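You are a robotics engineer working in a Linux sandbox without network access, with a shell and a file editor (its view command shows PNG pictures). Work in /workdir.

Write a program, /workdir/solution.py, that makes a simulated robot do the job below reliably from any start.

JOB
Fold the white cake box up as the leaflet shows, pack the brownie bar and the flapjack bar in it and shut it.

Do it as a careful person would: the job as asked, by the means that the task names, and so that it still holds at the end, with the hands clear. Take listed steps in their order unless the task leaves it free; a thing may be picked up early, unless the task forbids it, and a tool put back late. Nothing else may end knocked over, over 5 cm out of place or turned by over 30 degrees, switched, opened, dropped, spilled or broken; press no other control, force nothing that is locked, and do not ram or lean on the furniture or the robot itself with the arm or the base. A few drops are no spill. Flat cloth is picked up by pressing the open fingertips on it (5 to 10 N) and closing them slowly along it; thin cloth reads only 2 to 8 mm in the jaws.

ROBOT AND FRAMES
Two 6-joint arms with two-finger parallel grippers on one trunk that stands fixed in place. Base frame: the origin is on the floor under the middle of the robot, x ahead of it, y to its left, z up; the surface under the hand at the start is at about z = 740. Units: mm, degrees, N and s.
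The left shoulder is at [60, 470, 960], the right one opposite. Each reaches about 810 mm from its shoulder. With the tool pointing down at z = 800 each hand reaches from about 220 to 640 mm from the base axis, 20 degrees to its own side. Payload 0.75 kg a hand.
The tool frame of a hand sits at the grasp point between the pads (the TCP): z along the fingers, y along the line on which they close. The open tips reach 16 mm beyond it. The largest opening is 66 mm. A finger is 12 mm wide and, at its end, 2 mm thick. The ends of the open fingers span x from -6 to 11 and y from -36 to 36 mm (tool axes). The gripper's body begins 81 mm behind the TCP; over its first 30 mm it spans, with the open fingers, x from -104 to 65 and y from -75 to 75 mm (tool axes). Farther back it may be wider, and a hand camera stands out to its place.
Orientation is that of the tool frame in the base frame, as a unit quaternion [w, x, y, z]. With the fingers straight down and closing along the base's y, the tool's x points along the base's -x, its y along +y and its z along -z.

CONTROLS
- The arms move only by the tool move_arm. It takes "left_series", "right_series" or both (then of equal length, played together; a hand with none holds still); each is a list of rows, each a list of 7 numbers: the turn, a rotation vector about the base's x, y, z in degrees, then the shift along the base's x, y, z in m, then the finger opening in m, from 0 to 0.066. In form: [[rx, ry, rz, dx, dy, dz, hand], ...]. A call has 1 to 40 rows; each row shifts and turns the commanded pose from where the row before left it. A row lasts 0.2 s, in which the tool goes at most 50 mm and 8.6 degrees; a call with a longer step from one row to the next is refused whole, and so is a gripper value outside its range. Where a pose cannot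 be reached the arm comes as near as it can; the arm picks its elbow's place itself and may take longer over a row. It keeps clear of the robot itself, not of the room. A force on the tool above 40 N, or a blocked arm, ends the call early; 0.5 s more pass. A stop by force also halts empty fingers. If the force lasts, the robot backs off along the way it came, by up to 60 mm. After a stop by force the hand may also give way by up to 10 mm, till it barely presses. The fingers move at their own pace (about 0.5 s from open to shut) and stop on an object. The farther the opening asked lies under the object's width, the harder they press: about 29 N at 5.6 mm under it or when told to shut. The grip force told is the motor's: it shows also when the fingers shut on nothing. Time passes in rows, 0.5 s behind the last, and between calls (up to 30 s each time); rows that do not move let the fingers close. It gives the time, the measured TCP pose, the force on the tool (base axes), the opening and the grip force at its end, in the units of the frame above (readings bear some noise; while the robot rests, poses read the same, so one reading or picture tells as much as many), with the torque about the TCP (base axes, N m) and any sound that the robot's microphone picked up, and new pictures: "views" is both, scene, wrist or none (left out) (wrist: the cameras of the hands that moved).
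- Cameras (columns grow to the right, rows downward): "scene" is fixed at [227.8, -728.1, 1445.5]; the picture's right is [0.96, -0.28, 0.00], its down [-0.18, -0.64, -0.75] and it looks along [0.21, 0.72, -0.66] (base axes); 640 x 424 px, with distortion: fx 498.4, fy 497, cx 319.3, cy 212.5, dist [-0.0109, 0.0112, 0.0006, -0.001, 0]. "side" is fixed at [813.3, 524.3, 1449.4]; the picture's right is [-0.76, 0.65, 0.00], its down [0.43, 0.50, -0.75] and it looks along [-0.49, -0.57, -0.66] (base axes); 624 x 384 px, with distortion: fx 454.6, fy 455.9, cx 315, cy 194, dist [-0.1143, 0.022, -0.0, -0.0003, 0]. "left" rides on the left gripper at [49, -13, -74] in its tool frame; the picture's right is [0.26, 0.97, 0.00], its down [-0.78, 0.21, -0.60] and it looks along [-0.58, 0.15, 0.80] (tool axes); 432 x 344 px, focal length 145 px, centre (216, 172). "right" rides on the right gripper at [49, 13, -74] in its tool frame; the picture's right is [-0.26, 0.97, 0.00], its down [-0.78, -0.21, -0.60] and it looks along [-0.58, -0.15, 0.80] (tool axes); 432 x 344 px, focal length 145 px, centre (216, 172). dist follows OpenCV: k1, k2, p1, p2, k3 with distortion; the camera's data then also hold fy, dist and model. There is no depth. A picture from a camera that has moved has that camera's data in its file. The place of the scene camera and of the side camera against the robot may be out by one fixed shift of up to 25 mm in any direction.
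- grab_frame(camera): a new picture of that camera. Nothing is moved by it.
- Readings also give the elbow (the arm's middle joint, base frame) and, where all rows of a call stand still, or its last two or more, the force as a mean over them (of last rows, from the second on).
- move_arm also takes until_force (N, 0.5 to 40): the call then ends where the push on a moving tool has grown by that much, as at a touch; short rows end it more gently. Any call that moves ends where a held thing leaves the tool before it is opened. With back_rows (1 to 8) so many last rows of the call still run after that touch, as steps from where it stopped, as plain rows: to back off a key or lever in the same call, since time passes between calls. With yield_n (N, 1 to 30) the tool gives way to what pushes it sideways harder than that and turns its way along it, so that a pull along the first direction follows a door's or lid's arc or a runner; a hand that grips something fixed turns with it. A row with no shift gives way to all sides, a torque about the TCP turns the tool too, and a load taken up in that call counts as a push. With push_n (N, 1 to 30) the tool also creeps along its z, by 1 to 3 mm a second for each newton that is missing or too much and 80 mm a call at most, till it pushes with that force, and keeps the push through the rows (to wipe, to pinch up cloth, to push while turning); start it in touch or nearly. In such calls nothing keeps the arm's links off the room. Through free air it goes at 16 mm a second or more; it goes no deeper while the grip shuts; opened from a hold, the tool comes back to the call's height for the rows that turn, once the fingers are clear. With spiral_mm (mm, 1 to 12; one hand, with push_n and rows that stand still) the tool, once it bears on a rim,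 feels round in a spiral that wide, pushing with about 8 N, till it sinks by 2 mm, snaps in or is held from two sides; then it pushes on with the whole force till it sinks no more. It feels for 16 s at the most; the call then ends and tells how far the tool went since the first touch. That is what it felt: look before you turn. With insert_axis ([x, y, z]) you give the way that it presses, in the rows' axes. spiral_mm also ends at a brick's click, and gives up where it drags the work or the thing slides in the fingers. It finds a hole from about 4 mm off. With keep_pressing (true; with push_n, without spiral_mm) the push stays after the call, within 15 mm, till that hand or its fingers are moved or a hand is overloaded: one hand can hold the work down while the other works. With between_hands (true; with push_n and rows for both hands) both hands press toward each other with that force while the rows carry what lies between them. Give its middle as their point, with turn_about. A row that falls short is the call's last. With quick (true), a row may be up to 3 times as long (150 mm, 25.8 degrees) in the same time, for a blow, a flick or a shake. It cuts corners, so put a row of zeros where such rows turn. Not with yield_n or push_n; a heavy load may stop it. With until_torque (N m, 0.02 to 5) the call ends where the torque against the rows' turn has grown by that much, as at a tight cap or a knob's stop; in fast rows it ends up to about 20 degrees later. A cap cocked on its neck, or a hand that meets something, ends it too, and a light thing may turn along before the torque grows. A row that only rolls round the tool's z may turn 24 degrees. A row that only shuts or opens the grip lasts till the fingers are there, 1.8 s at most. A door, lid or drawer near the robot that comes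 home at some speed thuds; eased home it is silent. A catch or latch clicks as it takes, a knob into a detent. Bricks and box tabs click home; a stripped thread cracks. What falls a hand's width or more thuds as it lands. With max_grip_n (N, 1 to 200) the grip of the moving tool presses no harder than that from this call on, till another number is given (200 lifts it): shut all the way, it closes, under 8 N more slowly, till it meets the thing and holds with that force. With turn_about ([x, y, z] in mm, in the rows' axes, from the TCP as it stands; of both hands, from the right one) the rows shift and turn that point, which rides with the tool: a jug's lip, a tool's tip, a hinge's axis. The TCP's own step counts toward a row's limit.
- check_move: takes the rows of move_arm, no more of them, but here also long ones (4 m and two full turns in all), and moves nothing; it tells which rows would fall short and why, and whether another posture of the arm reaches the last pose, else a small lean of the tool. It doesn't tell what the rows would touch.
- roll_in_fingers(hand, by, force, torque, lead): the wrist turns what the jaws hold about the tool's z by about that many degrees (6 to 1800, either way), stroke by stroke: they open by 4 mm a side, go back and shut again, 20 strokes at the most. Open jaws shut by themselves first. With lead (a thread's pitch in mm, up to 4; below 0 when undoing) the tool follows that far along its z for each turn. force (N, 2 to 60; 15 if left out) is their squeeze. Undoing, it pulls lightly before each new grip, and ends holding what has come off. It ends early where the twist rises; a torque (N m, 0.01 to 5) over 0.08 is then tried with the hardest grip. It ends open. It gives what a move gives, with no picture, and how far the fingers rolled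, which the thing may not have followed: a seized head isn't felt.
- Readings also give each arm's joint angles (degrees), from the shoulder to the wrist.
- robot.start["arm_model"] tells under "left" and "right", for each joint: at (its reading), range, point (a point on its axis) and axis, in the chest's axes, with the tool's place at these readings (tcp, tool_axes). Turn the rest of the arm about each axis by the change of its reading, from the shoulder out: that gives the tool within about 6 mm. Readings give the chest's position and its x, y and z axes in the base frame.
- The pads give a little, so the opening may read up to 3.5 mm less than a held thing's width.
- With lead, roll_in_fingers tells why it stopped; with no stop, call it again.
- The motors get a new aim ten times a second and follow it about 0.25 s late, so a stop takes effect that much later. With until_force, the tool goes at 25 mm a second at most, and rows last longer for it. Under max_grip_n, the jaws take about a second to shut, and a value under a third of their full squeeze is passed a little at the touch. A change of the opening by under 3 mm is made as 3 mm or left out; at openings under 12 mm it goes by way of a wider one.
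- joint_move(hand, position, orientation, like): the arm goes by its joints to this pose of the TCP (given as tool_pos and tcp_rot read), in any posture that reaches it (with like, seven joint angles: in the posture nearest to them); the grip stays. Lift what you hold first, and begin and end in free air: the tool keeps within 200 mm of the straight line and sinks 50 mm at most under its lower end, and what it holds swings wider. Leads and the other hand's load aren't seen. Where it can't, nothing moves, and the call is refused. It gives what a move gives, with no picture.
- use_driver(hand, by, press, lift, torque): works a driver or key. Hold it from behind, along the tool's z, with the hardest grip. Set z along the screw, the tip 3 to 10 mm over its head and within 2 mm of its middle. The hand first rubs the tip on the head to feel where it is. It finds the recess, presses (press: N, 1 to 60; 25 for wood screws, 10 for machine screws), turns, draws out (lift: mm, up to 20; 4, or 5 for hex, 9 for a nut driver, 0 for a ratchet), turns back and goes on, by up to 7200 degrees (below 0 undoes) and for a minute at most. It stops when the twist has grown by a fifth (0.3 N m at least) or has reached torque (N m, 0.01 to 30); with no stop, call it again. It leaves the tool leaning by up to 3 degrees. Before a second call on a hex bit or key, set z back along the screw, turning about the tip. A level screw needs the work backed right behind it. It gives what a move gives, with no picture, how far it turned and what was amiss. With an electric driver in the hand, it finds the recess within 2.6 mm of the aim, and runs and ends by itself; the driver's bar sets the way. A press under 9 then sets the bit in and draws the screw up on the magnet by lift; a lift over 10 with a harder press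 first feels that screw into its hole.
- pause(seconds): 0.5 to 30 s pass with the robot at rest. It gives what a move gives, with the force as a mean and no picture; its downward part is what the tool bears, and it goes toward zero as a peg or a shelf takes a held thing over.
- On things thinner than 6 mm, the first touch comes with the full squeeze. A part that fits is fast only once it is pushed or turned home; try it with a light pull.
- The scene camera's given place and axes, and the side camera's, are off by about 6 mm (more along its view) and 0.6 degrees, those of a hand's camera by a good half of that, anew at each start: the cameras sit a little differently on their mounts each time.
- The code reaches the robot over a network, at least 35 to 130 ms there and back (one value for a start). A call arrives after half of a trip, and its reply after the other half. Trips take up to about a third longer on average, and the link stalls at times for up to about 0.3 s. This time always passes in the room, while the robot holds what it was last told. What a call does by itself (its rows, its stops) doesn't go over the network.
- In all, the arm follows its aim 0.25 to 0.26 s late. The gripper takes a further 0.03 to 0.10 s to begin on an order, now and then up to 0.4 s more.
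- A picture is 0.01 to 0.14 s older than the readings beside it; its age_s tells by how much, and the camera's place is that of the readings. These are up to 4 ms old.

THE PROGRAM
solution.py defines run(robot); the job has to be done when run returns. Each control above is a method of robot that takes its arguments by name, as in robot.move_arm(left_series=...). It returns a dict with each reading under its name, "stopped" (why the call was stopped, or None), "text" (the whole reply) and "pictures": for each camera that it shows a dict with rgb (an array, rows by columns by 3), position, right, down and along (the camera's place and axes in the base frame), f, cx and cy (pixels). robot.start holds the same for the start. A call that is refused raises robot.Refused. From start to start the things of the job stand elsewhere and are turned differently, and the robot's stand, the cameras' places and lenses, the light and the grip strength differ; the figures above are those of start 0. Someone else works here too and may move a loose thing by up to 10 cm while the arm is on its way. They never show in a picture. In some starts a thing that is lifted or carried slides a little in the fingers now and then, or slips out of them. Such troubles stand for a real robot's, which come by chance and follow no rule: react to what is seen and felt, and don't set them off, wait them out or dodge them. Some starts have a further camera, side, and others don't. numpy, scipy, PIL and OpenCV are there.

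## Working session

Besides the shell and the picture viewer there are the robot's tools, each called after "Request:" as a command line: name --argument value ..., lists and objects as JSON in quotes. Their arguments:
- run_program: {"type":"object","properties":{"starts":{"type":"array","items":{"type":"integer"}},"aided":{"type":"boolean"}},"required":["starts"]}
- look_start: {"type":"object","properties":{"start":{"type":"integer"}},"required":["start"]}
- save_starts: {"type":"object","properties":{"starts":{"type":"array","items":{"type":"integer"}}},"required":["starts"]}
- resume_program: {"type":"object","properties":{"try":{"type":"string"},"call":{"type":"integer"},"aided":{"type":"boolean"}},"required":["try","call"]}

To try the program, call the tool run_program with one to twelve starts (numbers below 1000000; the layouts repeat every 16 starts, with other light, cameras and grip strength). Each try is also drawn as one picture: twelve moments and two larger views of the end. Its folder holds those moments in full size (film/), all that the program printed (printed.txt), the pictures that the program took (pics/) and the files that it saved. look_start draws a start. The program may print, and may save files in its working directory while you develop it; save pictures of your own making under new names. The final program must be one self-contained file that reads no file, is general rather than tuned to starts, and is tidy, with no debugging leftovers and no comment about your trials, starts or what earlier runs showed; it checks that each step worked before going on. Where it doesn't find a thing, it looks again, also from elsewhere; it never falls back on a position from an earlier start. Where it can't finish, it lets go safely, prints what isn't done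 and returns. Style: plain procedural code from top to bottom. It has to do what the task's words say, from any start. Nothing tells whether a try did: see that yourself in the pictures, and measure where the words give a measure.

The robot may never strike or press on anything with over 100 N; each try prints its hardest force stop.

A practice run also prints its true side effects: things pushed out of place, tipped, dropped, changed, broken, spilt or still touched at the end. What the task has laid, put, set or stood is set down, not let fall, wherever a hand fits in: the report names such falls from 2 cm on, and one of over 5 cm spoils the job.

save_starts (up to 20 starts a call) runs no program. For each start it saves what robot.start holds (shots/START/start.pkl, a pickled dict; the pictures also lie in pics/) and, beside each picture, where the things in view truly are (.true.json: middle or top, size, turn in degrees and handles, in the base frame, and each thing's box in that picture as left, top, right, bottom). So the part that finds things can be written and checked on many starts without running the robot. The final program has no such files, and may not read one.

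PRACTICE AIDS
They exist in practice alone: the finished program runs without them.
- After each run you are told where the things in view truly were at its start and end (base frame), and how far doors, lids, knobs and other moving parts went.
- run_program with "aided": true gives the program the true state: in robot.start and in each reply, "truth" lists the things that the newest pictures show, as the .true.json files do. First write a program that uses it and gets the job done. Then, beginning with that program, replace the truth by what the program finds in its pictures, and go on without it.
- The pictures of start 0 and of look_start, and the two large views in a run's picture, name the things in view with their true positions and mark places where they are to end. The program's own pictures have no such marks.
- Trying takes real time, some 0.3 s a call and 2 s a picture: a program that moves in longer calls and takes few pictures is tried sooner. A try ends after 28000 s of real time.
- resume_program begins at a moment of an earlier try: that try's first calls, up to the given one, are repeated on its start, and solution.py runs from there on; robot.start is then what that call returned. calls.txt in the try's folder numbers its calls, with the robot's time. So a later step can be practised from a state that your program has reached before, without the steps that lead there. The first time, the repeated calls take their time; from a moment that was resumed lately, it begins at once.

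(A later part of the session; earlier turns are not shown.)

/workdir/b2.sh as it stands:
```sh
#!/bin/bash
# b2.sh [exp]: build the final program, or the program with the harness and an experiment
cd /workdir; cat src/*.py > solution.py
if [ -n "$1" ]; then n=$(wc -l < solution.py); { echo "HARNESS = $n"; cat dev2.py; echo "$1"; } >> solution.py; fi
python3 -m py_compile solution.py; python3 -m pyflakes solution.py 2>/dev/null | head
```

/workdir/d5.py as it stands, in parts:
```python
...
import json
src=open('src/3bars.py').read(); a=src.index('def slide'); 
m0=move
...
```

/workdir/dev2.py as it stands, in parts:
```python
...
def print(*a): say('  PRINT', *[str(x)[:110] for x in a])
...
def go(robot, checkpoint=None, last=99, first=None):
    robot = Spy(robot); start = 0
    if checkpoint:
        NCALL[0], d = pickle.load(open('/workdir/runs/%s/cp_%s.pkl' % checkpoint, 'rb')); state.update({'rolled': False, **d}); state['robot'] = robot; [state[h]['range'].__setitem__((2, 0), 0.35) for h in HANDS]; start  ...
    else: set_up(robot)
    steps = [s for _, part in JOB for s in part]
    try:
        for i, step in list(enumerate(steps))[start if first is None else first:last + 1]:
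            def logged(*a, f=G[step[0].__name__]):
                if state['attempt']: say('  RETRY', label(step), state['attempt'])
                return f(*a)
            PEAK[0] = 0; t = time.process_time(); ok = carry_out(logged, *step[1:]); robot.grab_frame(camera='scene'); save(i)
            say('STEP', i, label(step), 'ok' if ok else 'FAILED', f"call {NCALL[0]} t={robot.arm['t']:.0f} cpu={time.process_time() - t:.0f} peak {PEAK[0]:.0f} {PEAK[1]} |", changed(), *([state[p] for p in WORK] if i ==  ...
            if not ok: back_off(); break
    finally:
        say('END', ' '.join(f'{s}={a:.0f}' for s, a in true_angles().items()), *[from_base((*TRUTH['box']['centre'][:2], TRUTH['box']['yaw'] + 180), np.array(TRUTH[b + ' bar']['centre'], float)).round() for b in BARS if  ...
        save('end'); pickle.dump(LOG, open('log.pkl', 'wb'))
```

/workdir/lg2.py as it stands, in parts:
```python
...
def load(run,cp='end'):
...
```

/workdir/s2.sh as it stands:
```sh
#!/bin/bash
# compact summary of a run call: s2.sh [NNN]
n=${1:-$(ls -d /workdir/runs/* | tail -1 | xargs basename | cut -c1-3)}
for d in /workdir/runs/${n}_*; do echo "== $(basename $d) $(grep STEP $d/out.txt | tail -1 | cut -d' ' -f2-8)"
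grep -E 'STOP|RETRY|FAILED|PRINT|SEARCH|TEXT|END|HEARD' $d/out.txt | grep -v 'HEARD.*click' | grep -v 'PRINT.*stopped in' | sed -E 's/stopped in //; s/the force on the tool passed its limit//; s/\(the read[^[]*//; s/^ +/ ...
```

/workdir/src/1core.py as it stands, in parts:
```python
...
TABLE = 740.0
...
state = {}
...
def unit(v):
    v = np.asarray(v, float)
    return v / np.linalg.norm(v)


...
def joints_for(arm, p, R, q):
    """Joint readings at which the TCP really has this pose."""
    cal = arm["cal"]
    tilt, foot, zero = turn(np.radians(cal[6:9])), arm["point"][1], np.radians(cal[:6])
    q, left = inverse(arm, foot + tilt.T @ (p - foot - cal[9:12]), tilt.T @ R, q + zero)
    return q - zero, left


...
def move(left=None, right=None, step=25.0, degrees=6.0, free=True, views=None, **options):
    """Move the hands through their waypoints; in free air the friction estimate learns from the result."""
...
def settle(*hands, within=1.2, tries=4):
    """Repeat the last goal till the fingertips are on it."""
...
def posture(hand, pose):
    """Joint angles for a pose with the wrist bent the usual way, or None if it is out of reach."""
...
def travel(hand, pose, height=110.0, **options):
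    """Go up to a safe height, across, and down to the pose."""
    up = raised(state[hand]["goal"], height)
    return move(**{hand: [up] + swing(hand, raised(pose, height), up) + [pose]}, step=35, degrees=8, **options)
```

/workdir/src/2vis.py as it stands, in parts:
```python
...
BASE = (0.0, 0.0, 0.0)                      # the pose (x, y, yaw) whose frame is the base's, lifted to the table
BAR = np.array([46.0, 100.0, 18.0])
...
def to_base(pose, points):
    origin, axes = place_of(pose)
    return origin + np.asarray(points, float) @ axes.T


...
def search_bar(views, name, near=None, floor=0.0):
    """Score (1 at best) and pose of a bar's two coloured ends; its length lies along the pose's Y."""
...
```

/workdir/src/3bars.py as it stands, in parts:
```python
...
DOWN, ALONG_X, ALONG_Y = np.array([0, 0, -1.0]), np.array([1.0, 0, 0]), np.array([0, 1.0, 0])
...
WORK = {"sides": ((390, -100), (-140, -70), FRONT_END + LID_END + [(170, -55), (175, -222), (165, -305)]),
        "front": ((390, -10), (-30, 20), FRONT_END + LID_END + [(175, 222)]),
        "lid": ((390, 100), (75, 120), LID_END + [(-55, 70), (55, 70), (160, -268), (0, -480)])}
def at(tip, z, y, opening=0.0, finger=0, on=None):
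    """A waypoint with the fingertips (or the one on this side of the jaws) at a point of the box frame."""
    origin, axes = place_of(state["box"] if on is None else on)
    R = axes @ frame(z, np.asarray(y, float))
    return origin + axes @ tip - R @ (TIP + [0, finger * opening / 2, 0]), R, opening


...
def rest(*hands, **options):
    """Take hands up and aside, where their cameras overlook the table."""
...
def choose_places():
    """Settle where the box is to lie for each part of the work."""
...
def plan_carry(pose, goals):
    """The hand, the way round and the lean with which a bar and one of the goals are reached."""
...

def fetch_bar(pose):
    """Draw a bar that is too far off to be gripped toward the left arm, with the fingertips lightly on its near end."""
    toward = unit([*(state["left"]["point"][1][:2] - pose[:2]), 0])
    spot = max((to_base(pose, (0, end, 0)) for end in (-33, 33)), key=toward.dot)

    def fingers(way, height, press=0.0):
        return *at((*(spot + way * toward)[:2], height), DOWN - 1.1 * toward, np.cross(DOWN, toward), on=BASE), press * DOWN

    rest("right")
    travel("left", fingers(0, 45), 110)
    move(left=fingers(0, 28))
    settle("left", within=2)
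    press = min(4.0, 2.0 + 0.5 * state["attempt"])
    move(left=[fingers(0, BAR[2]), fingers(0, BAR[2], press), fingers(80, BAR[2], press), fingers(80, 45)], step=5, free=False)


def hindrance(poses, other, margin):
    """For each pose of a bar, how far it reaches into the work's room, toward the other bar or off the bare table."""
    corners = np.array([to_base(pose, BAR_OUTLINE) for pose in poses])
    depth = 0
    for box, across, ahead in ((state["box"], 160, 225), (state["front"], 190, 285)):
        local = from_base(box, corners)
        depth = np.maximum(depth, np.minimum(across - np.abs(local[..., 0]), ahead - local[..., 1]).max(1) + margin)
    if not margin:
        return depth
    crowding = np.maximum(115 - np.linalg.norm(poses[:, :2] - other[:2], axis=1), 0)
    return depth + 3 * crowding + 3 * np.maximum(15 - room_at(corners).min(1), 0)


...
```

```bash
cd /workdir && sed -i "s/{'rolled': False, \*\*d}/{'rolled': False, 'part': None, **d}/" dev2.py && cat > t21.py <<'E'
exec(open('lg2.py').read())
V=load('076_start17')
for k in [(542,'left'),(545,'left'),(554,'left')]:
    v=V[k]; t=v['truth'].get('brownie bar'); print(k,search_bar([v],'brownie',np.array(t['centre'])) if t else None,t and t['centre'])
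state.update(pickle.load(open('runs/076_start38/cp_1.pkl','rb'))[1]); choose_places(); print([state[p] for p in WORK])
for pose in [(626,-28,71),(613,-78,71),(696,224,161),(683,274,161),(596,124,161),(646,137,161),(685,151,-30),(672,201,-30),(585,51,-30),(635,64,-30),(672,101,-30)]:
    pose=np.array(pose,float); toward = unit([*(state["left"]["point"][1][:2] - pose[:2]), 0])
    spot = max((to_base(pose, (0, end, 0)) for end in (-33, 33)), key=toward.dot)
    out=[]
    for lean in (0.8,1.1,1.4):
        qs=[posture('left',at((*(spot + way * toward)[:2], h), DOWN - lean * toward, np.cross(DOWN, toward), on=BASE)) for way,h in ((0,110),(0,18),(80,18))]
        out.append([None if q is None else round(q[2],2) for q in qs])
    print(pose,round(np.linalg.norm(spot[:2]-[60,470])),out, plan_carry(pose+80*toward,[np.array([390,60,90.])]) is not None)
E
python3 t21.py | sed 's/np.float64//g'
```

```text
(542, 'left') (np.float32(0.6735178), array([489., 334.,  46.])) [486.0, 333.0, 749.0]
(545, 'left') (np.float32(0.67314804), array([489., 334.,  46.])) [486.0, 333.0, 749.0]
(554, 'left') (np.float32(0.6731004), array([489., 334.,  46.])) [486.0, 333.0, 749.0]
[array([390., -70.,   0.]), array([390., -15.,   0.]), array([400.,  90.,   0.])]
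[626. -28.  71.] 723 [[(0.56), None, (1.31)], [(0.9), (0.88), None], [(1.05), None, None]] True
[613. -78.  71.] 749 [[None, None, (1.14)], [(0.58), None, None], [(0.81), None, None]] True
[696. 224. 161.] 681 [[(1.03), (1.05), None], [(1.23), None, None], [None, None, None]] True
[683. 274. 161.] 653 [[(1.24), (1.25), None], [(1.41), None, None], [None, None, None]] True
[596. 124. 161.] 631 [[(1.38), (1.39), None], [None, None, None], [None, None, None]] True
[646. 137. 161.] 669 [[(1.13), (1.14), None], [(1.31), None, None], [None, None, None]] True
[685. 151. -30.] 701 [[(0.86), (0.88), (1.45)], [(1.09), (1.08), None], [None, None, None]] True
[672. 201. -30.] 666 [[(1.15), (1.17), None], [(1.33), None, None], [None, None, None]] True
[585.  51. -30.] 668 [[(1.14), (1.15), None], [(1.32), None, None], [None, None, None]] True
[635.  64. -30.] 702 [[(0.85), (0.87), (1.44)], [(1.08), (1.07), None], [None, None, None]] False
[672. 101. -30.] 715 [[(0.7), (0.72), (1.37)], [(0.98), (0.96), None], [(1.12), None, None]] False
```

```bash
cd /workdir && cat > t21.py <<'E'
exec(open('lg2.py').read())
state.update(pickle.load(open('runs/076_start38/cp_1.pkl','rb'))[1])
toward=unit([-.8,.6,0]); S=np.r_[state['left']['point'][1][:2],740]
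for d in range(540,800,20):
    out=[]
    for lean in (0.3,0.45,0.6,0.75,0.9,1.05,1.2,1.4):
        pose=at((*(S-d*toward)[:2],18), DOWN - lean * toward, np.cross(DOWN, toward), on=BASE)
        q,left=joints_for(state['left'],*pose[:2],np.array([0.9, 0.4, 1.3, 0.0, 1.0, 0]))
        out.append(f'{q[2]:.2f}/{q[4]:5.2f}' if left<.5 else '    --    ')
    print(d,*out)
E
python3 t21.py
```

```text
540 1.49/ 0.62 1.63/ 0.39 1.74/ 0.19 1.83/ 0.02 1.89/-0.14 1.93/-0.27 1.97/-0.38 2.00/-0.51
560 1.38/ 0.67 1.53/ 0.45 1.64/ 0.24 1.73/ 0.07 1.80/-0.09 1.85/-0.22 1.88/-0.33 1.92/-0.46
580 1.26/ 0.74 1.42/ 0.50 1.54/ 0.30 1.64/ 0.12 1.70/-0.03 1.76/-0.17 1.79/-0.28 1.83/-0.40
600 1.12/ 0.81 1.30/ 0.56 1.43/ 0.36 1.53/ 0.18 1.61/ 0.02 1.66/-0.11 1.70/-0.22 1.74/-0.35
620 0.95/ 0.89 1.16/ 0.63 1.31/ 0.42 1.42/ 0.23 1.50/ 0.08 1.56/-0.06 1.60/-0.17 1.64/-0.29
640 0.75/ 0.99 1.01/ 0.71 1.18/ 0.49 1.30/ 0.30 1.39/ 0.14 1.45/ 0.01 1.50/-0.11 1.54/-0.23
660     --     0.82/ 0.81 1.03/ 0.56 1.17/ 0.37 1.26/ 0.20 1.33/ 0.07 1.38/-0.05 1.43/-0.17
680     --     0.55/ 0.94 0.85/ 0.66 1.02/ 0.45 1.13/ 0.28 1.21/ 0.14 1.26/ 0.02 1.31/-0.11
700     --         --     0.59/ 0.79 0.83/ 0.54 0.97/ 0.36 1.06/ 0.21 1.12/ 0.09 1.18/-0.04
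720     --         --         --         --     0.77/ 0.46 0.89/ 0.31 0.97/ 0.18 1.04/ 0.04
740     --         --         --         --         --         --     0.76/ 0.28 0.86/ 0.14
760     --         --         --         --         --         --         --         --    
780     --         --         --         --         --         --         --         --    
```

```bash
cd /workdir && python3 - <<'E'
def cut(f,a,b,new=''):
    s=open(f).read(); i=s.index(a); j=s.index(b,i); open(f,'w').write(s[:i]+new+s[j:])
cut('src/3bars.py','def fetch_bar(pose):','def hindrance(poses','''def fetch_bar(pose):
    """Draw a bar that is too far off to be gripped toward the left arm, with the fingertips lightly on its near end."""
    shoulder = np.array([*state["left"]["point"][1][:2], TABLE])
    spot = min((to_base(pose, (0, end, 0)) - shoulder for end in (-37, 37)), key=np.linalg.norm)
    away, far = unit(spot), np.linalg.norm(spot)

    def fingers(distance, height, press=0.0):
        z = DOWN + np.interp(distance, (560, 680, 720, 745), (0.3, 0.7, 1.0, 1.3)) * away
        return *at((*(shoulder + distance * away)[:2], height), z, np.cross(away, DOWN), on=BASE), press * DOWN

    rest("right")
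    travel("left", fingers(far, 45), 110)
    move(left=fingers(far, 28))
    settle("left", within=2)
    pull = [fingers(far - way, BAR[2], min(4.0, 2.0 + 0.5 * state["attempt"])) for way in range(0, 91, 15)]
    move(left=[fingers(far, BAR[2])] + pull + [fingers(far - 90, 45)], step=5, free=False)


''')
E
./b2.sh "def run(robot): trace('fetch_bar'); go(robot)"
```

```text
(no output)
```

Request:
run_program --starts '[38,17,37,43,47,54]' --aided true

```text
start 38: the program ran to its end; ended at 1154 s after 623 calls; force stops 2, the hardest at 51 N; side effects: none; picture: runs/077_start38/film.png
truly, at the start (base frame, mm): white cake box middle [420.0, -283.0, 741.0], turned 141.0 degrees; brownie bar middle [363.0, 2.0, 749.0], turned -87.0 degrees; white cake box inside top [419.0, -285.0, 743.0], turned 141.0 degrees; flapjack bar middle [526.0, -28.0, 749.0], turned 71.0 degrees; white cake box back wall middle [349.0, -372.0, 741.0], turned to -0.0 degrees (shut 90.0, open 0.0); white cake box right back ear middle [265.0, -304.0, 741.0], turned to 0.0 degrees (shut 90.0, open 0.0); white cake box left back ear middle [434.0, -439.0, 741.0], turned to 0.0 degrees (shut 90.0, open 0.0); white cake box right side middle [335.0, -216.0, 741.0], turned to -0.0 degrees (shut 90.0, open 0.0); white cake box lid middle [281.0, -456.0, 741.0], turned to 0.0 degrees (shut 90.0, open 0.0); white cake box left side middle [504.0, -351.0, 741.0], turned to -0.0 degrees (shut 90.0, open 0.0); leaflet middle [505.0, -550.0, 873.0], turned -132.0 degrees; white cake box right lid wing middle [203.0, -398.0, 741.0], turned to 0.0 degrees (shut 90.0, open 0.0); white cake box left lid wing middle [355.0, -520.0, 741.0], turned to 0.0 degrees (shut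 90.0, open 0.0); white cake box front wall middle [491.0, -195.0, 741.0], turned to -0.0 degrees (shut 90.0, open 0.0); white cake box right front ear middle [406.0, -128.0, 741.0], turned to -0.0 degrees (shut 90.0, open 0.0); white cake box wall top middle [509.0, -172.0, 741.0], turned to -0.0 degrees (shut 90.0, open 0.0)
truly, at the end (base frame, mm): white cake box middle [404.0, 87.0, 741.0], turned 177.0 degrees; brownie bar middle [405.0, 110.0, 752.0], turned -93.0 degrees; white cake box inside top [404.0, 85.0, 743.0], turned 177.0 degrees; flapjack bar middle [399.0, 46.0, 752.0], turned 87.0 degrees; white cake box wall top middle [407.0, 170.0, 795.0], turned to 89.7 degrees (shut 90.0, open 0.0); white cake box right front ear middle [356.0, 172.0, 768.0], turned to 89.6 degrees (shut 90.0, open 0.0); white cake box front wall middle [408.0, 174.0, 768.0], turned to 89.5 degrees (shut 90.0, open 0.0); white cake box lid flap middle [407.0, 162.0, 776.0], turned to 88.3 degrees (shut 90.0, open 0.0); white cake box inner wall middle [407.0, 166.0, 768.0], turned to 89.5 degrees (shut 90.0, open 0.0); white cake box left front ear middle [459.0, 168.0, 768.0], turned to 89.6 degrees (shut 90.0, open 0.0); leaflet middle [505.0, -550.0, 873.0], turned -132.0 degrees; white cake box right lid wing middle [327.0, 87.0, 776.0], turned to 92.0 degrees (shut 90.0, open 0.0); white cake box right side middle [323.0, 90.0, 768.0], turned to 90.8 degrees (shut 90.0, open 0.0); white cake box lid middle [403.0, 80.0, 796.0], turned to 91.3 degrees (shut 90.0, open 0.0); white cake box left lid wing middle [478.0, 80.0, 776.0], turned to 97.0 degrees (shut 90.0, open 0.0); white cake box left side middle [485.0, 83.0, 768.0], turned to 90.6 degrees (shut 90.0, open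 0.0)
truly, parts that move: white cake box back wall turns from 90 (shut) to 0 (open) degrees: -0 at the start, -0.4 to 90.5 on the way, 87.6 at the end; white cake box right back ear turns from 90 (shut) to 0 (open) degrees: 0 at the start, -62 to 156.7 on the way, 90 at the end; white cake box left back ear turns from 90 (shut) to 0 (open) degrees: 0 at the start, -64.1 to 158.1 on the way, 89.8 at the end; white cake box right side turns from 90 (shut) to 0 (open) degrees: -0 at the start, -0 to 155.8 on the way, 90.8 at the end; white cake box lid turns from 90 (shut) to 0 (open) degrees: 0 at the start, 0 to 91.3 on the way, 91.3 at the end; white cake box left side turns from 90 (shut) to 0 (open) degrees: -0 at the start, -0 to 156.6 on the way, 90.6 at the end; white cake box right lid wing turns from 90 (shut) to 0 (open) degrees: 0 at the start, 0 to 154.9 on the way, 92 at the end; white cake box left lid wing turns from 90 (shut) to 0 (open) degrees: 0 at the start, 0 to 163.3 on the way, 97 at the end

start 17: the program ran to its end; ended at 1249 s after 684 calls; force stops 3, the hardest at 44 N; side effects: none; picture: runs/077_start17/film.png
truly, at the start (base frame, mm): white cake box middle [371.0, -75.0, 741.0], turned -154.0 degrees; brownie bar middle [486.0, 333.0, 749.0], turned 47.0 degrees; white cake box inside top [372.0, -77.0, 743.0], turned -154.0 degrees; flapjack bar middle [413.0, 185.0, 749.0], turned 79.0 degrees; white cake box back wall middle [420.0, -177.0, 741.0], turned to -0.0 degrees (shut 90.0, open 0.0); white cake box left side middle [468.0, -28.0, 741.0], turned to -0.0 degrees (shut 90.0, open 0.0); white cake box left back ear middle [517.0, -129.0, 741.0], turned to 0.0 degrees (shut 90.0, open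 0.0); white cake box right side middle [274.0, -122.0, 741.0], turned to -0.0 degrees (shut 90.0, open 0.0); white cake box right back ear middle [323.0, -224.0, 741.0], turned to 0.0 degrees (shut 90.0, open 0.0); white cake box lid middle [468.0, -274.0, 741.0], turned to 0.0 degrees (shut 90.0, open 0.0); white cake box front wall middle [322.0, 27.0, 741.0], turned to -0.0 degrees (shut 90.0, open 0.0); white cake box left lid wing middle [557.0, -235.0, 741.0], turned to 0.0 degrees (shut 90.0, open 0.0); white cake box left front ear middle [419.0, 73.0, 741.0], turned to -0.0 degrees (shut 90.0, open 0.0); white cake box wall top middle [309.0, 54.0, 741.0], turned to -0.0 degrees (shut 90.0, open 0.0); white cake box inner wall middle [296.0, 80.0, 741.0], turned to -0.0 degrees (shut 90.0, open 0.0); white cake box right lid wing middle [381.0, -320.0, 741.0], turned to 0.0 degrees (shut 90.0, open 0.0)
truly, at the end (base frame, mm): white cake box middle [402.0, 105.0, 741.0], turned 177.0 degrees; brownie bar middle [405.0, 126.0, 752.0], turned 87.0 degrees; white cake box inside top [402.0, 104.0, 743.0], turned 177.0 degrees; flapjack bar middle [402.0, 65.0, 752.0], turned 87.0 degrees; white cake box wall top middle [406.0, 189.0, 794.0], turned to 93.6 degrees (shut 90.0, open 0.0); white cake box right front ear middle [354.0, 191.0, 768.0], turned to 89.6 degrees (shut 90.0, open 0.0); white cake box front wall middle [407.0, 192.0, 768.0], turned to 89.5 degrees (shut 90.0, open 0.0); white cake box inner wall middle [406.0, 186.0, 768.0], turned to 86.7 degrees (shut 90.0, open 0.0); white cake box lid flap middle [406.0, 181.0, 772.0], turned to 86.3 degrees (shut 90.0, open 0.0); white cake box right lid wing middle [327.0, 105.0, 774.0], turned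 to 93.4 degrees (shut 90.0, open 0.0); white cake box right side middle [321.0, 109.0, 768.0], turned to 89.8 degrees (shut 90.0, open 0.0); white cake box lid middle [402.0, 98.0, 794.0], turned to 92.4 degrees (shut 90.0, open 0.0); white cake box left lid wing middle [476.0, 98.0, 774.0], turned to 98.5 degrees (shut 90.0, open 0.0); white cake box left side middle [483.0, 102.0, 768.0], turned to 91.3 degrees (shut 90.0, open 0.0); white cake box right back ear middle [346.0, 25.0, 768.0], turned to 90.1 degrees (shut 90.0, open 0.0); white cake box back wall middle [398.0, 18.0, 768.0], turned to 87.7 degrees (shut 90.0, open 0.0)
truly, parts that move: white cake box back wall turns from 90 (shut) to 0 (open) degrees: -0 at the start, -1.4 to 90.5 on the way, 87.7 at the end; white cake box left side turns from 90 (shut) to 0 (open) degrees: -0 at the start, -0 to 158.4 on the way, 91.3 at the end; white cake box left back ear turns from 90 (shut) to 0 (open) degrees: 0 at the start, -69.9 to 160 on the way, 91.6 at the end; white cake box right side turns from 90 (shut) to 0 (open) degrees: -0 at the start, -0 to 156.7 on the way, 89.8 at the end; white cake box right back ear turns from 90 (shut) to 0 (open) degrees: 0 at the start, -64.8 to 157.8 on the way, 90.1 at the end; white cake box lid turns from 90 (shut) to 0 (open) degrees: 0 at the start, -0.6 to 92.4 on the way, 92.4 at the end; white cake box front wall turns from 90 (shut) to 0 (open) degrees: -0 at the start, -0.1 to 90.5 on the way, 89.5 at the end; white cake box left lid wing turns from 90 (shut) to 0 (open) degrees: 0 at the start, 0 to 165.5 on the way, 98.5 at the end

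start 37: the program ran to its end; ended at 1077 s after 577 calls; force stops 1, the hardest at 40 N; side effects: none; picture: runs/077_start37/film.png
truly, at the start (base frame, mm): white cake box middle [409.0, -111.0, 741.0], turned -175.0 degrees; brownie bar middle [314.0, 228.0, 749.0], turned 164.0 degrees; white cake box inside top [410.0, -112.0, 743.0], turned -175.0 degrees; flapjack bar middle [477.0, 253.0, 749.0], turned 139.0 degrees; white cake box right front ear middle [292.0, -7.0, 741.0], turned to -0.0 degrees (shut 90.0, open 0.0); white cake box right side middle [302.0, -120.0, 741.0], turned to -0.0 degrees (shut 90.0, open 0.0); white cake box front wall middle [400.0, 2.0, 741.0], turned to -0.0 degrees (shut 90.0, open 0.0); white cake box wall top middle [397.0, 32.0, 741.0], turned to -0.0 degrees (shut 90.0, open 0.0); white cake box inner wall middle [395.0, 61.0, 741.0], turned to -0.0 degrees (shut 90.0, open 0.0); white cake box right back ear middle [311.0, -232.0, 741.0], turned to 0.0 degrees (shut 90.0, open 0.0); white cake box back wall middle [419.0, -223.0, 741.0], turned to -0.0 degrees (shut 90.0, open 0.0); white cake box left front ear middle [508.0, 11.0, 741.0], turned to -0.0 degrees (shut 90.0, open 0.0); white cake box left side middle [517.0, -101.0, 741.0], turned to -0.0 degrees (shut 90.0, open 0.0); white cake box right lid wing middle [331.0, -343.0, 741.0], turned to 0.0 degrees (shut 90.0, open 0.0); white cake box left back ear middle [527.0, -214.0, 741.0], turned to 0.0 degrees (shut 90.0, open 0.0); white cake box lid middle [428.0, -331.0, 741.0], turned to 0.0 degrees (shut 90.0, open 0.0)
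truly, at the end (base frame, mm): white cake box middle [385.0, 97.0, 741.0], turned 179.0 degrees; brownie bar middle [386.0, 115.0, 752.0], turned 89.0 degrees; white cake box inside top [385.0, 95.0, 743.0], turned 179.0 degrees; flapjack bar middle [384.0, 53.0, 752.0], turned 90.0 degrees; white cake box wall top middle [386.0, 180.0, 794.0], turned to 93.7 degrees (shut 90.0, open 0.0); white cake box right front ear middle [333.0, 181.0, 768.0], turned to 89.6 degrees (shut 90.0, open 0.0); white cake box front wall middle [386.0, 184.0, 768.0], turned to 89.5 degrees (shut 90.0, open 0.0); white cake box inner wall middle [386.0, 177.0, 768.0], turned to 86.7 degrees (shut 90.0, open 0.0); white cake box lid flap middle [385.0, 172.0, 772.0], turned to 86.0 degrees (shut 90.0, open 0.0); white cake box left front ear middle [437.0, 179.0, 768.0], turned to 89.6 degrees (shut 90.0, open 0.0); white cake box lid middle [384.0, 90.0, 794.0], turned to 92.5 degrees (shut 90.0, open 0.0); white cake box right lid wing middle [309.0, 94.0, 774.0], turned to 93.7 degrees (shut 90.0, open 0.0); white cake box right side middle [303.0, 98.0, 768.0], turned to 90.0 degrees (shut 90.0, open 0.0); white cake box left lid wing middle [459.0, 92.0, 774.0], turned to 98.2 degrees (shut 90.0, open 0.0); white cake box left side middle [466.0, 96.0, 768.0], turned to 90.7 degrees (shut 90.0, open 0.0); white cake box right back ear middle [331.0, 14.0, 768.0], turned to 89.5 degrees (shut 90.0, open 0.0)
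truly, parts that move: white cake box right front ear turns from 90 (shut) to 0 (open) degrees: -0 at the start, -66.1 to 146.7 on the way, 89.6 at the end; white cake box right side turns from 90 (shut) to 0 (open) degrees: -0 at the start, -0 to 157.1 on the way, 90 at the end; white cake box front wall turns from 90 (shut) to 0 (open) degrees: -0 at the start, -0.1 to 90.6 on the way, 89.5 at the end; white cake box wall top turns from 90 (shut) to 0 (open) degrees: -0 at the start, -0 to 98.3 on the way, 93.7 at the end; white cake box inner wall turns from 90 (shut) to 0 (open) degrees: -0 at the start, -0 to 111.4 on the way, 86.7 at the end; white cake box right back ear turns from 90 (shut) to 0 (open) degrees: 0 at the start, -66 to 157.7 on the way, 89.5 at the end; white cake box back wall turns from 90 (shut) to 0 (open) degrees: -0 at the start, -0.2 to 90.5 on the way, 87.6 at the end; white cake box left front ear turns from 90 (shut) to 0 (open) degrees: -0 at the start, -65.7 to 153.5 on the way, 89.6 at the end

start 43: the program ran to its end; ended at 1157 s after 664 calls; force stops 0; side effects: none; picture: runs/077_start43/film.png
truly, at the start (base frame, mm): white cake box middle [358.0, -59.0, 741.0], turned 158.0 degrees; brownie bar middle [312.0, 265.0, 749.0], turned 131.0 degrees; white cake box inside top [358.0, -61.0, 743.0], turned 158.0 degrees; flapjack bar middle [596.0, 224.0, 749.0], turned 161.0 degrees; white cake box right side middle [258.0, -18.0, 741.0], turned to -0.0 degrees (shut 90.0, open 0.0); white cake box back wall middle [315.0, -164.0, 741.0], turned to -0.0 degrees (shut 90.0, open 0.0); white cake box left side middle [459.0, -101.0, 741.0], turned to -0.0 degrees (shut 90.0, open 0.0); white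 cake box front wall middle [402.0, 45.0, 741.0], turned to -0.0 degrees (shut 90.0, open 0.0); white cake box wall top middle [413.0, 73.0, 741.0], turned to -0.0 degrees (shut 90.0, open 0.0); white cake box right back ear middle [216.0, -122.0, 741.0], turned to 0.0 degrees (shut 90.0, open 0.0); white cake box right front ear middle [301.0, 86.0, 741.0], turned to -0.0 degrees (shut 90.0, open 0.0); white cake box left back ear middle [416.0, -205.0, 741.0], turned to 0.0 degrees (shut 90.0, open 0.0); white cake box left front ear middle [501.0, 3.0, 741.0], turned to -0.0 degrees (shut 90.0, open 0.0); white cake box inner wall middle [424.0, 100.0, 741.0], turned to -0.0 degrees (shut 90.0, open 0.0); white cake box lid middle [274.0, -264.0, 741.0], turned to -0.0 degrees (shut 90.0, open 0.0); white cake box right lid wing middle [183.0, -230.0, 741.0], turned to 0.0 degrees (shut 90.0, open 0.0)
truly, at the end (base frame, mm): white cake box middle [404.0, -26.0, 742.0], turned -179.0 degrees; brownie bar middle [446.0, 314.0, 749.0], turned 90.0 degrees; white cake box inside top [404.0, -27.0, 743.0], turned -179.0 degrees; flapjack bar middle [548.0, 360.0, 749.0], turned 91.0 degrees; white cake box lid flap middle [410.0, -350.0, 742.0], turned to 0.2 degrees (shut 90.0, open 0.0); white cake box right lid wing middle [311.0, -252.0, 742.0], turned to 0.1 degrees (shut 90.0, open 0.0); white cake box lid middle [408.0, -247.0, 741.0], turned to 0.0 degrees (shut 90.0, open 0.0); white cake box left lid wing middle [506.0, -249.0, 742.0], turned to 0.0 degrees (shut 90.0, open 0.0); white cake box right back ear middle [354.0, -113.0, 768.0], turned to 83.8 degrees (shut 90.0, open 0.0); white cake box back wall middle [406.0, -139.0, 742.0], turned to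 -0.0 degrees (shut 90.0, open 0.0); white cake box wall top middle [402.0, 94.0, 787.0], turned to 26.8 degrees (shut 90.0, open 0.0); white cake box inner wall middle [403.0, 73.0, 805.0], turned to 65.7 degrees (shut 90.0, open 0.0); white cake box left back ear middle [457.0, -109.0, 767.0], turned to 87.6 degrees (shut 90.0, open 0.0); white cake box front wall middle [402.0, 77.0, 763.0], turned to 52.0 degrees (shut 90.0, open 0.0); white cake box right front ear middle [351.0, 57.0, 768.0], turned to 88.1 degrees (shut 90.0, open 0.0); white cake box left front ear middle [454.0, 57.0, 767.0], turned to 92.2 degrees (shut 90.0, open 0.0)
truly, parts that move: white cake box right side turns from 90 (shut) to 0 (open) degrees: -0 at the start, -0 to 154.1 on the way, 90.9 at the end; white cake box back wall turns from 90 (shut) to 0 (open) degrees: -0 at the start, -0.6 to 0.5 on the way, -0 at the end; white cake box left side turns from 90 (shut) to 0 (open) degrees: -0 at the start, -0 to 157.6 on the way, 91.8 at the end; white cake box front wall turns from 90 (shut) to 0 (open) degrees: -0 at the start, -0.1 to 90.5 on the way, 52 at the end; white cake box wall top turns from 90 (shut) to 0 (open) degrees: -0 at the start, -0 to 77.6 on the way, 26.8 at the end; white cake box right back ear turns from 90 (shut) to 0 (open) degrees: 0 at the start, -56.1 to 156.6 on the way, 83.8 at the end; white cake box right front ear turns from 90 (shut) to 0 (open) degrees: -0 at the start, -56.2 to 148.9 on the way, 88.1 at the end; white cake box left back ear turns from 90 (shut) to 0 (open) degrees: 0 at the start, -67.4 to 159.9 on the way, 87.6 at the end

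start 47: the program ran to its end; ended at 1117 s after 580 calls; force stops 0; side effects: none; picture: runs/077_start47/film.png
truly, at the start (base frame, mm): white cake box middle [448.0, -91.0, 741.0], turned -178.0 degrees; brownie bar middle [321.0, 173.0, 749.0], turned -9.0 degrees; white cake box inside top [448.0, -93.0, 743.0], turned -178.0 degrees; flapjack bar middle [585.0, 151.0, 749.0], turned -30.0 degrees; white cake box right side middle [340.0, -95.0, 741.0], turned to -0.0 degrees (shut 90.0, open 0.0); white cake box right back ear middle [344.0, -208.0, 741.0], turned to 0.0 degrees (shut 90.0, open 0.0); white cake box back wall middle [452.0, -205.0, 741.0], turned to -0.0 degrees (shut 90.0, open 0.0); white cake box right front ear middle [336.0, 17.0, 741.0], turned to -0.0 degrees (shut 90.0, open 0.0); white cake box inner wall middle [442.0, 81.0, 741.0], turned to -0.0 degrees (shut 90.0, open 0.0); white cake box right lid wing middle [359.0, -319.0, 741.0], turned to 0.0 degrees (shut 90.0, open 0.0); white cake box wall top middle [443.0, 52.0, 741.0], turned to -0.0 degrees (shut 90.0, open 0.0); white cake box front wall middle [444.0, 22.0, 741.0], turned to -0.0 degrees (shut 90.0, open 0.0); white cake box lid middle [456.0, -313.0, 741.0], turned to 0.0 degrees (shut 90.0, open 0.0); white cake box left side middle [556.0, -88.0, 741.0], turned to -0.0 degrees (shut 90.0, open 0.0); white cake box left back ear middle [560.0, -200.0, 741.0], turned to 0.0 degrees (shut 90.0, open 0.0); white cake box left front ear middle [552.0, 25.0, 741.0], turned to -0.0 degrees (shut 90.0, open 0.0)
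truly, at the end (base frame, mm): white cake box middle [388.0, 102.0, 741.0], turned -180.0 degrees; brownie bar middle [391.0, 120.0, 752.0], turned 90.0 degrees; white cake box inside top [388.0, 100.0, 743.0], turned -180.0 degrees; flapjack bar middle [390.0, 63.0, 752.0], turned 92.0 degrees; white cake box wall top middle [388.0, 185.0, 794.0], turned to 91.1 degrees (shut 90.0, open 0.0); white cake box right front ear middle [336.0, 185.0, 768.0], turned to 89.6 degrees (shut 90.0, open 0.0); white cake box front wall middle [388.0, 189.0, 768.0], turned to 89.5 degrees (shut 90.0, open 0.0); white cake box lid flap middle [388.0, 177.0, 775.0], turned to 88.4 degrees (shut 90.0, open 0.0); white cake box inner wall middle [388.0, 182.0, 768.0], turned to 88.2 degrees (shut 90.0, open 0.0); white cake box left front ear middle [440.0, 186.0, 768.0], turned to 89.6 degrees (shut 90.0, open 0.0); white cake box lid middle [388.0, 95.0, 796.0], turned to 91.3 degrees (shut 90.0, open 0.0); white cake box right lid wing middle [313.0, 98.0, 775.0], turned to 94.4 degrees (shut 90.0, open 0.0); white cake box right side middle [307.0, 101.0, 768.0], turned to 90.3 degrees (shut 90.0, open 0.0); white cake box left lid wing middle [462.0, 99.0, 776.0], turned to 99.9 degrees (shut 90.0, open 0.0); white cake box left side middle [470.0, 103.0, 768.0], turned to 89.5 degrees (shut 90.0, open 0.0); white cake box right back ear middle [337.0, 18.0, 768.0], turned to 90.1 degrees (shut 90.0, open 0.0)
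truly, parts that move: white cake box right side turns from 90 (shut) to 0 (open) degrees: -0 at the start, -0 to 158 on the way, 90.3 at the end; white cake box right back ear turns from 90 (shut) to 0 (open) degrees: 0 at the start, -68.9 to 157.7 on the way, 90.1 at the end; white cake box back wall turns from 90 (shut) to 0 (open) degrees: -0 at the start, -0.5 to 90.5 on the way, 87.8 at the end; white cake box right front ear turns from 90 (shut) to 0 (open) degrees: -0 at the start, -69 to 147.5 on the way, 89.6 at the end; white cake box inner wall turns from 90 (shut) to 0 (open) degrees: -0 at the start, -0 to 112.4 on the way, 88.2 at the end; white cake box right lid wing turns from 90 (shut) to 0 (open) degrees: 0 at the start, 0 to 158.8 on the way, 94.4 at the end; white cake box wall top turns from 90 (shut) to 0 (open) degrees: -0 at the start, -0 to 95.4 on the way, 91.1 at the end; white cake box front wall turns from 90 (shut) to 0 (open) degrees: -0 at the start, -0.1 to 90.5 on the way, 89.5 at the end

start 54: the program ran to its end; ended at 1270 s after 725 calls; force stops 3, the hardest at 42 N; side effects: none; picture: runs/077_start54/film.png
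truly, at the start (base frame, mm): white cake box middle [420.0, -283.0, 741.0], turned 141.0 degrees; brownie bar middle [363.0, 2.0, 749.0], turned -87.0 degrees; white cake box inside top [419.0, -285.0, 743.0], turned 141.0 degrees; flapjack bar middle [526.0, -28.0, 749.0], turned 71.0 degrees; white cake box left side middle [504.0, -351.0, 741.0], turned to -0.0 degrees (shut 90.0, open 0.0); white cake box back wall middle [349.0, -372.0, 741.0], turned to -0.0 degrees (shut 90.0, open 0.0); leaflet middle [505.0, -550.0, 873.0], turned -132.0 degrees; white cake box left back ear middle [434.0, -439.0, 741.0], turned to 0.0 degrees (shut 90.0, open 0.0); white cake box right side middle [335.0, -216.0, 741.0], turned to -0.0 degrees (shut 90.0, open 0.0); white cake box front wall middle [491.0, -195.0, 741.0], turned to -0.0 degrees (shut 90.0, open 0.0); white cake box left front ear middle [574.0, -263.0, 741.0], turned to -0.0 degrees (shut 90.0, open 0.0); white cake box right back ear middle [265.0, -304.0, 741.0], turned to 0.0 degrees (shut 90.0, open 0.0); white cake box wall top middle [509.0, -172.0, 741.0], turned to -0.0 degrees (shut 90.0, open 0.0); white cake box lid middle [281.0, -456.0, 741.0], turned to 0.0 degrees (shut 90.0, open 0.0); white cake box left lid wing middle [355.0, -520.0, 741.0], turned to 0.0 degrees (shut 90.0, open 0.0); white cake box right front ear middle [406.0, -128.0, 741.0], turned to -0.0 degrees (shut 90.0, open 0.0)
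truly, at the end (base frame, mm): white cake box middle [404.0, 99.0, 741.0], turned 179.0 degrees; brownie bar middle [404.0, 122.0, 752.0], turned -91.0 degrees; white cake box inside top [404.0, 97.0, 743.0], turned 179.0 degrees; flapjack bar middle [402.0, 60.0, 752.0], turned 89.0 degrees; white cake box wall top middle [406.0, 182.0, 794.0], turned to 92.2 degrees (shut 90.0, open 0.0); white cake box right front ear middle [354.0, 184.0, 768.0], turned to 89.6 degrees (shut 90.0, open 0.0); white cake box front wall middle [406.0, 186.0, 768.0], turned to 89.5 degrees (shut 90.0, open 0.0); white cake box lid flap middle [406.0, 174.0, 775.0], turned to 88.0 degrees (shut 90.0, open 0.0); white cake box inner wall middle [406.0, 179.0, 768.0], turned to 87.0 degrees (shut 90.0, open 0.0); white cake box left front ear middle [457.0, 181.0, 767.0], turned to 89.6 degrees (shut 90.0, open 0.0); leaflet middle [505.0, -550.0, 873.0], turned -132.0 degrees; white cake box lid middle [404.0, 92.0, 796.0], turned to 91.6 degrees (shut 90.0, open 0.0); white cake box right lid wing middle [328.0, 97.0, 775.0], turned to 92.7 degrees (shut 90.0, open 0.0); white cake box right side middle [322.0, 101.0, 768.0], turned to 90.5 degrees (shut 90.0, open 0.0); white cake box left lid wing middle [477.0, 94.0, 775.0], turned to 100.7 degrees (shut 90.0, open 0.0); white cake box left side middle [485.0, 97.0, 768.0], turned to 91.3 degrees (shut 90.0, open 0.0)
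truly, parts that move: white cake box left side turns from 90 (shut) to 0 (open) degrees: -0 at the start, -0 to 159.4 on the way, 91.3 at the end; white cake box back wall turns from 90 (shut) to 0 (open) degrees: -0 at the start, -1.5 to 90.5 on the way, 87.6 at the end; white cake box left back ear turns from 90 (shut) to 0 (open) degrees: 0 at the start, -73.3 to 161 on the way, 89.9 at the end; white cake box right side turns from 90 (shut) to 0 (open) degrees: -0 at the start, -0 to 158 on the way, 90.5 at the end; white cake box front wall turns from 90 (shut) to 0 (open) degrees: -0 at the start, -0.1 to 90.6 on the way, 89.5 at the end; white cake box left front ear turns from 90 (shut) to 0 (open) degrees: -0 at the start, -73.4 to 152.1 on the way, 89.6 at the end; white cake box right back ear turns from 90 (shut) to 0 (open) degrees: 0 at the start, -69 to 157.5 on the way, 90 at the end; white cake box wall top turns from 90 (shut) to 0 (open) degrees: -0 at the start, -0 to 97.4 on the way, 92.2 at the end
```

```bash
cd /workdir && ./s2.sh 077 | cut -c1-140
```

```text
== 077_start17 29 shut ok call 684 t=1248 cpu=2
RETRY bring_blank 1
RETRY lift_flap RS 1
STOP 135 lift_flap:1033 row 3 (right hand):  at 40 N [-3.  0. -2.] [-14. -10.   1.]
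SEARCH [397.  -97.5   1.2] -> [ 393.  -101.5    1.2]
RETRY lift_flap LS 1
RETRY lift_flap IW 1
STOP 299 lift_flap:1035 row 2 (left hand):  at 42 N [ 5. -7. -4.] [-5. -2.  4.]
SEARCH [389.6 -14.1   0.2] -> [389.6 -18.1   0.2]
RETRY lift_flap IW 2
STOP 414 lift_flap:1035 row 2 (right hand):  at 44 N [2. 0. 1.] [ 1.  1. -1.]
SEARCH [387.3  98.6  -0. ] -> [387.3  94.6  -0. ]
RETRY lift_flap RW 1
RETRY lift_flap RW 2
RETRY lift_flap RW 3
RETRY lift_flap LF 1
END RS=90 LS=91 RFE=90 LFE=90 RBE=90 LBE=92 FW=90 WT=94 IW=87 BW=88 LID=92 RW=93 LW=98 LF=86 [ 2. 21. 12.] [  2. -40.  12.]
== 077_start37 29 shut ok call 577 t=1076 cpu=2
RETRY lift_flap LF 1
STOP 366 lift_flap:1033 row 4 (right hand):  at 40 N [-2.  2. -0.] [-0. -0.  3.]
SEARCH [392.8  96.6  -0.8] -> [392.8  92.6  -0.8]
RETRY lift_flap LF 2
END RS=90 LS=91 RFE=90 LFE=90 RBE=90 LBE=90 FW=90 WT=94 IW=87 BW=42 LID=92 RW=94 LW=98 LF=86 [ 1. 18. 12.] [ -0. -44.  12.]
== 077_start38 29 shut ok call 623 t=1153 cpu=2
RETRY bring_blank 1
STOP 71 bring_blank:974>slide:957 row 3 (right hand):  at 51 N [-14.  11.   2.] [-2. -3. 19.]
SEARCH [ 405.1 -142.1  -31.9] -> [ 405.1 -142.1  -31.9]
RETRY bring_blank 2
RETRY bring_blank 3
STOP 403 lift_flap:1033 row 3 (right hand):  at 40 N [3. 0. 2.] [4. 4. 2.]
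SEARCH [399.7  89.6   0.2] -> [399.7  89.6   0.2]
RETRY lift_flap LW 1
END RS=91 LS=91 RFE=90 LFE=90 RBE=87 LBE=90 FW=90 WT=90 IW=90 BW=40 LID=91 RW=92 LW=97 LF=88 [-0. 23. 12.] [ -3. -41.  12.]
== 077_start43 17 roll_front FAILED call 658 t=1147 cpu=17
RETRY bring_blank 1
RETRY roll_front 1
PRINT Cut short: the inner wall doesn't lie against the front wall
SEARCH [388.5 -28.   -0.9] -> [388.5 -40.    0.3]
RETRY roll_front 2
PRINT Cut short: the inner wall doesn't lie against the front wall
SEARCH [389.6 -15.3   0.1] -> [393.6 -27.3   0.1]
RETRY roll_front 3
STOP 472 roll_front:1170>seat_tabs:1184>grip:263 row 2 (left hand): the held thing left the tool; the commanded pose is now the measu [-1.  
SEARCH [391.1 -24.5   0.8] -> [395.1 -44.5   0.8]
RETRY roll_front 4
PRINT Cut short: the inner wall doesn't lie against the front wall
SEARCH [395.5  -4.8   0.4] -> [399.5 -12.8   1.6]
RETRY roll_front 5
PRINT Cut short: the inner wall doesn't lie against the front wall
SEARCH [397.4 -13.1   1.3] -> [401.4 -21.1   1.3]
RETRY roll_front 6
PRINT Cut short: the inner wall doesn't lie against the front wall
SEARCH [399.5 -19.4   1.2] -> [399.5 -27.4   1.2]
STEP 17 roll_front FAILED call 658 t=1147 cpu=17 peak 37 l roll_front:1170>seat_tabs:1199 | 
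END RS=91 LS=92 RFE=88 LFE=92 RBE=84 LBE=88 FW=52 WT=27 IW=66 BW=-0 LID=0 RW=0 LW=0 LF=0 [ 48. 339.   9.] [151. 383.   9.]
== 077_start47 29 shut ok call 580 t=1115 cpu=2
RETRY bring_blank 1
RETRY lift_flap RW 1
END RS=90 LS=90 RFE=90 LFE=90 RBE=90 LBE=94 FW=90 WT=91 IW=88 BW=41 LID=91 RW=94 LW=100 LF=88 [ 3. 18. 12.] [  2. -39.  12.]
== 077_start54 29 shut ok call 725 t=1269 cpu=4
RETRY bring_blank 1
RETRY bring_blank 2
STOP 382 lift_flap:1035 row 2 (right hand):  at 40 N [2. 1. 1.] [6. 4. 4.]
SEARCH [401.3  90.1   0. ] -> [405.3  90.1   0. ]
RETRY lift_flap RW 1
STOP 399 lift_flap:1033 row 4 (right hand):  at 40 N [2. 1. 2.] [0. 0. 0.]
SEARCH [400.6  91.1   0.5] -> [400.6  91.1   0.5]
RETRY lift_flap RW 2
STOP 442 lift_flap:1035 row 2 (right hand):  at 42 N [2. 0. 2.] [2. 4. 1.]
SEARCH [405.3  94.3  -0.3] -> [409.3  94.3  -0.3]
RETRY lift_flap LF 1
PRINT Cut short: the box isn't where it was
SEARCH [403.5  95.7   0.1] -> [339.5 199.7  36.1]
RETRY stand_lid 1
PRINT Cut short: the box isn't where it was
SEARCH [403.2  95.9   0.1] -> [343.2 203.9  33.7]
RETRY stand_lid 2
PRINT Cut short: the box isn't where it was
SEARCH [403.2  95.7   0.1] -> [351.2 215.7  30.1]
RETRY pack brownie 22 1
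PRINT Cut short: the box isn't where it was
SEARCH [403.8  95.9   0.2] -> [347.8 215.9  27.8]
RETRY pack flapjack -40 1
PRINT Cut short: the box isn't where it was
SEARCH [403.3  95.6  -0. ] -> [347.3 223.6  32.4]
RETRY pack flapjack -40 2
PRINT Cut short: the box isn't where it was
SEARCH [402.8  94.4   0.2] -> [350.8 218.4  29. ]
RETRY shut 1
END RS=90 LS=91 RFE=90 LFE=90 RBE=87 LBE=90 FW=90 WT=92 IW=87 BW=40 LID=92 RW=93 LW=101 LF=88 [-0. 23. 12.] [ -1. -39.  12.]
```

```bash
cd /workdir && sed -n '/STEP 10/,/RETRY roll_front 3/p' runs/077_start43/out.txt | cut -c1-200; sed -n 1028,1036p solution.py
```

```text
STEP 10 fold_ear -1 -1 ok call 202 t=437 cpu=1 peak 25 l fold_ear:1111 | RS=88 RBE=93
  #205 bar brownie 0.55 [444. 316.  90.] true [446.0, 314.0, 749.0] 90.00 0
  #205 bar flapjack 0.62 [547. 360.  90.] true [548.0, 360.0, 749.0] 91.00 0
  plan ('left', array([444., 316.,  90.]), array([415., 315.,  90.]), (0, 0))
  plan ('left', array([547., 360.,  90.]), array([565., 315.,  90.]), (0, 0))
  #211 located [393.7 -97.5  -3. ] dbox [ 2.3  0.5 -0. ] bare 0.011 | 
  #223 located [390.4 -22.2  -1.3] dbox [2.6 0.2 0.3] bare 0.000 | 
STEP 11 move_on FW ok call 224 t=477 cpu=1 peak 22 l move_on:1262>place_box:1250>draw_box:1237>hold:998>bear:255 | 
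  #228 located [390.6 -22.2  -1.3] dbox [2.4 0.2 0.3] bare 0.000 | 
  #237 located [390.3 -22.9  -1.1] dbox [2.7 0.9 0.1] bare 0.000 | RBE=86
  #243 ear LFE 90/92
STEP 12 fold_ear 1 1 ok call 244 t=516 cpu=1 peak 27 l fold_ear:1111 | LS=86 LFE=92
  #248 located [390.2 -24.5  -1.4] dbox [1.8 0.5 0.4] bare 0.000 | 
  #254 ear RFE 85/88
STEP 13 fold_ear -1 1 ok call 255 t=540 cpu=1 peak 23 r fold_ear:1110 | RS=91 RFE=88
  #259 located [390.7 -26.   -1.6] dbox [2.3 1.  0.6] bare 0.000 | 
STEP 14 lift_flap IW ok call 267 t=559 cpu=0 peak 31 l lift_flap:1034 | IW=8
  #271 located [390.4 -26.8  -1.6] dbox [2.6 1.8 0.6] bare 0.013 | 
STEP 15 lift_flap IW ok call 278 t=573 cpu=0 peak 35 l lift_flap:1025 | IW=14
  #281 located [390.3 -26.3  -1.6] dbox [2.7 1.3 0.6] bare 0.000 FW -1/-0 | 
  #290 located [390.1 -26.3  -1.7] dbox [2.9 0.3 0.7] bare 0.004 FW 45/45 | FW=45 IW=16
STEP 16 raise_front ok call 291 t=592 cpu=1 peak 23 r raise_front:1140>dwell:268 | 
  #305 grip seat_tabs:1186 10.50 22.80
  #307 grip seat_tabs:1192 8.80 12.10
  #326 located [389.  -27.9  -1. ] dbox [3.  0.9 0. ] bare 0.000 FW 55/50 WT 56/44 IW 90/66 | LFE=90 FW=50 WT=44 IW=66
  RETRY roll_front 1
  #329 located [389. -28.  -1.] dbox [ 3.  1. -0.] bare 0.000 FW 53/50 WT 29/44 IW 90/66 | 
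  #333 located [388.5 -28.   -0.9] dbox [ 3.5  1.  -0.1] bare 0.000 | LS=90
  #350 grip seat_tabs:1186 43.50 23.10
  #354 grip seat_tabs:1186 42.20 20.60
  #358 grip seat_tabs:1186 40.30 22.50
  #362 grip seat_tabs:1186 40.30 23.20
  #366 grip seat_tabs:1186 40.50 22.90
  #370 grip seat_tabs:1186 40.10 22.80
  PRINT Cut short: the inner wall doesn't lie against the front wall
  #375 grip back_off:1429 0.00 17.20
  SEARCH [388.5 -28.   -0.9] -> [388.5 -40.    0.3]
  #385 located [390.2 -38.5  -0.1] dbox [2.8 0.5 0.1] bare 0.004 | FW=52 WT=31
  #397 located [389.  -15.3   0.2] dbox [ 3.   0.3 -0.2] bare 0.003 | RBE=84 LBE=90
  RETRY roll_front 2
  #400 located [389.2 -15.3   0.2] dbox [ 2.8  0.3 -0.2] bare 0.004 FW 53/51 WT 59/31 IW 29/66 | 
  #404 located [389.6 -15.3   0.1] dbox [ 2.4  0.3 -0.1] bare 0.000 | LS=92
  #420 grip seat_tabs:1186 42.70 22.80
  #424 grip seat_tabs:1186 40.10 22.20
  #428 grip seat_tabs:1186 40.10 22.90
  #432 grip seat_tabs:1186 40.10 23.00
  #436 grip seat_tabs:1186 39.80 23.00
  #440 grip seat_tabs:1186 39.80 23.00
  PRINT Cut short: the inner wall doesn't lie against the front wall
  #445 grip back_off:1429 0.00 18.40
  SEARCH [389.6 -15.3   0.1] -> [393.6 -27.3   0.1]
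  RETRY roll_front 3
            break
        shift -= 0.8 * off
        move(**{hand: [fingers(0, 3, wide), fingers(0, 14, wide)]}, step=4, free=False)
    else:
        return False
    move(**{hand: [pinch(0)] * 5}, free=False, max_grip_n=9)
    squeeze = move(**{hand: [pinch(a) for a in np.linspace(3, angle, 10)]}, free=False)[hand + "_grip_force"]
    move(**{hand: [fingers(angle, 3, wide - 4, 4), fingers(angle, 10, wide)]}, step=8, free=False, max_grip_n=200)
    move(**{hand: fingers(angle / 2, 70, 66)}, step=15)
```

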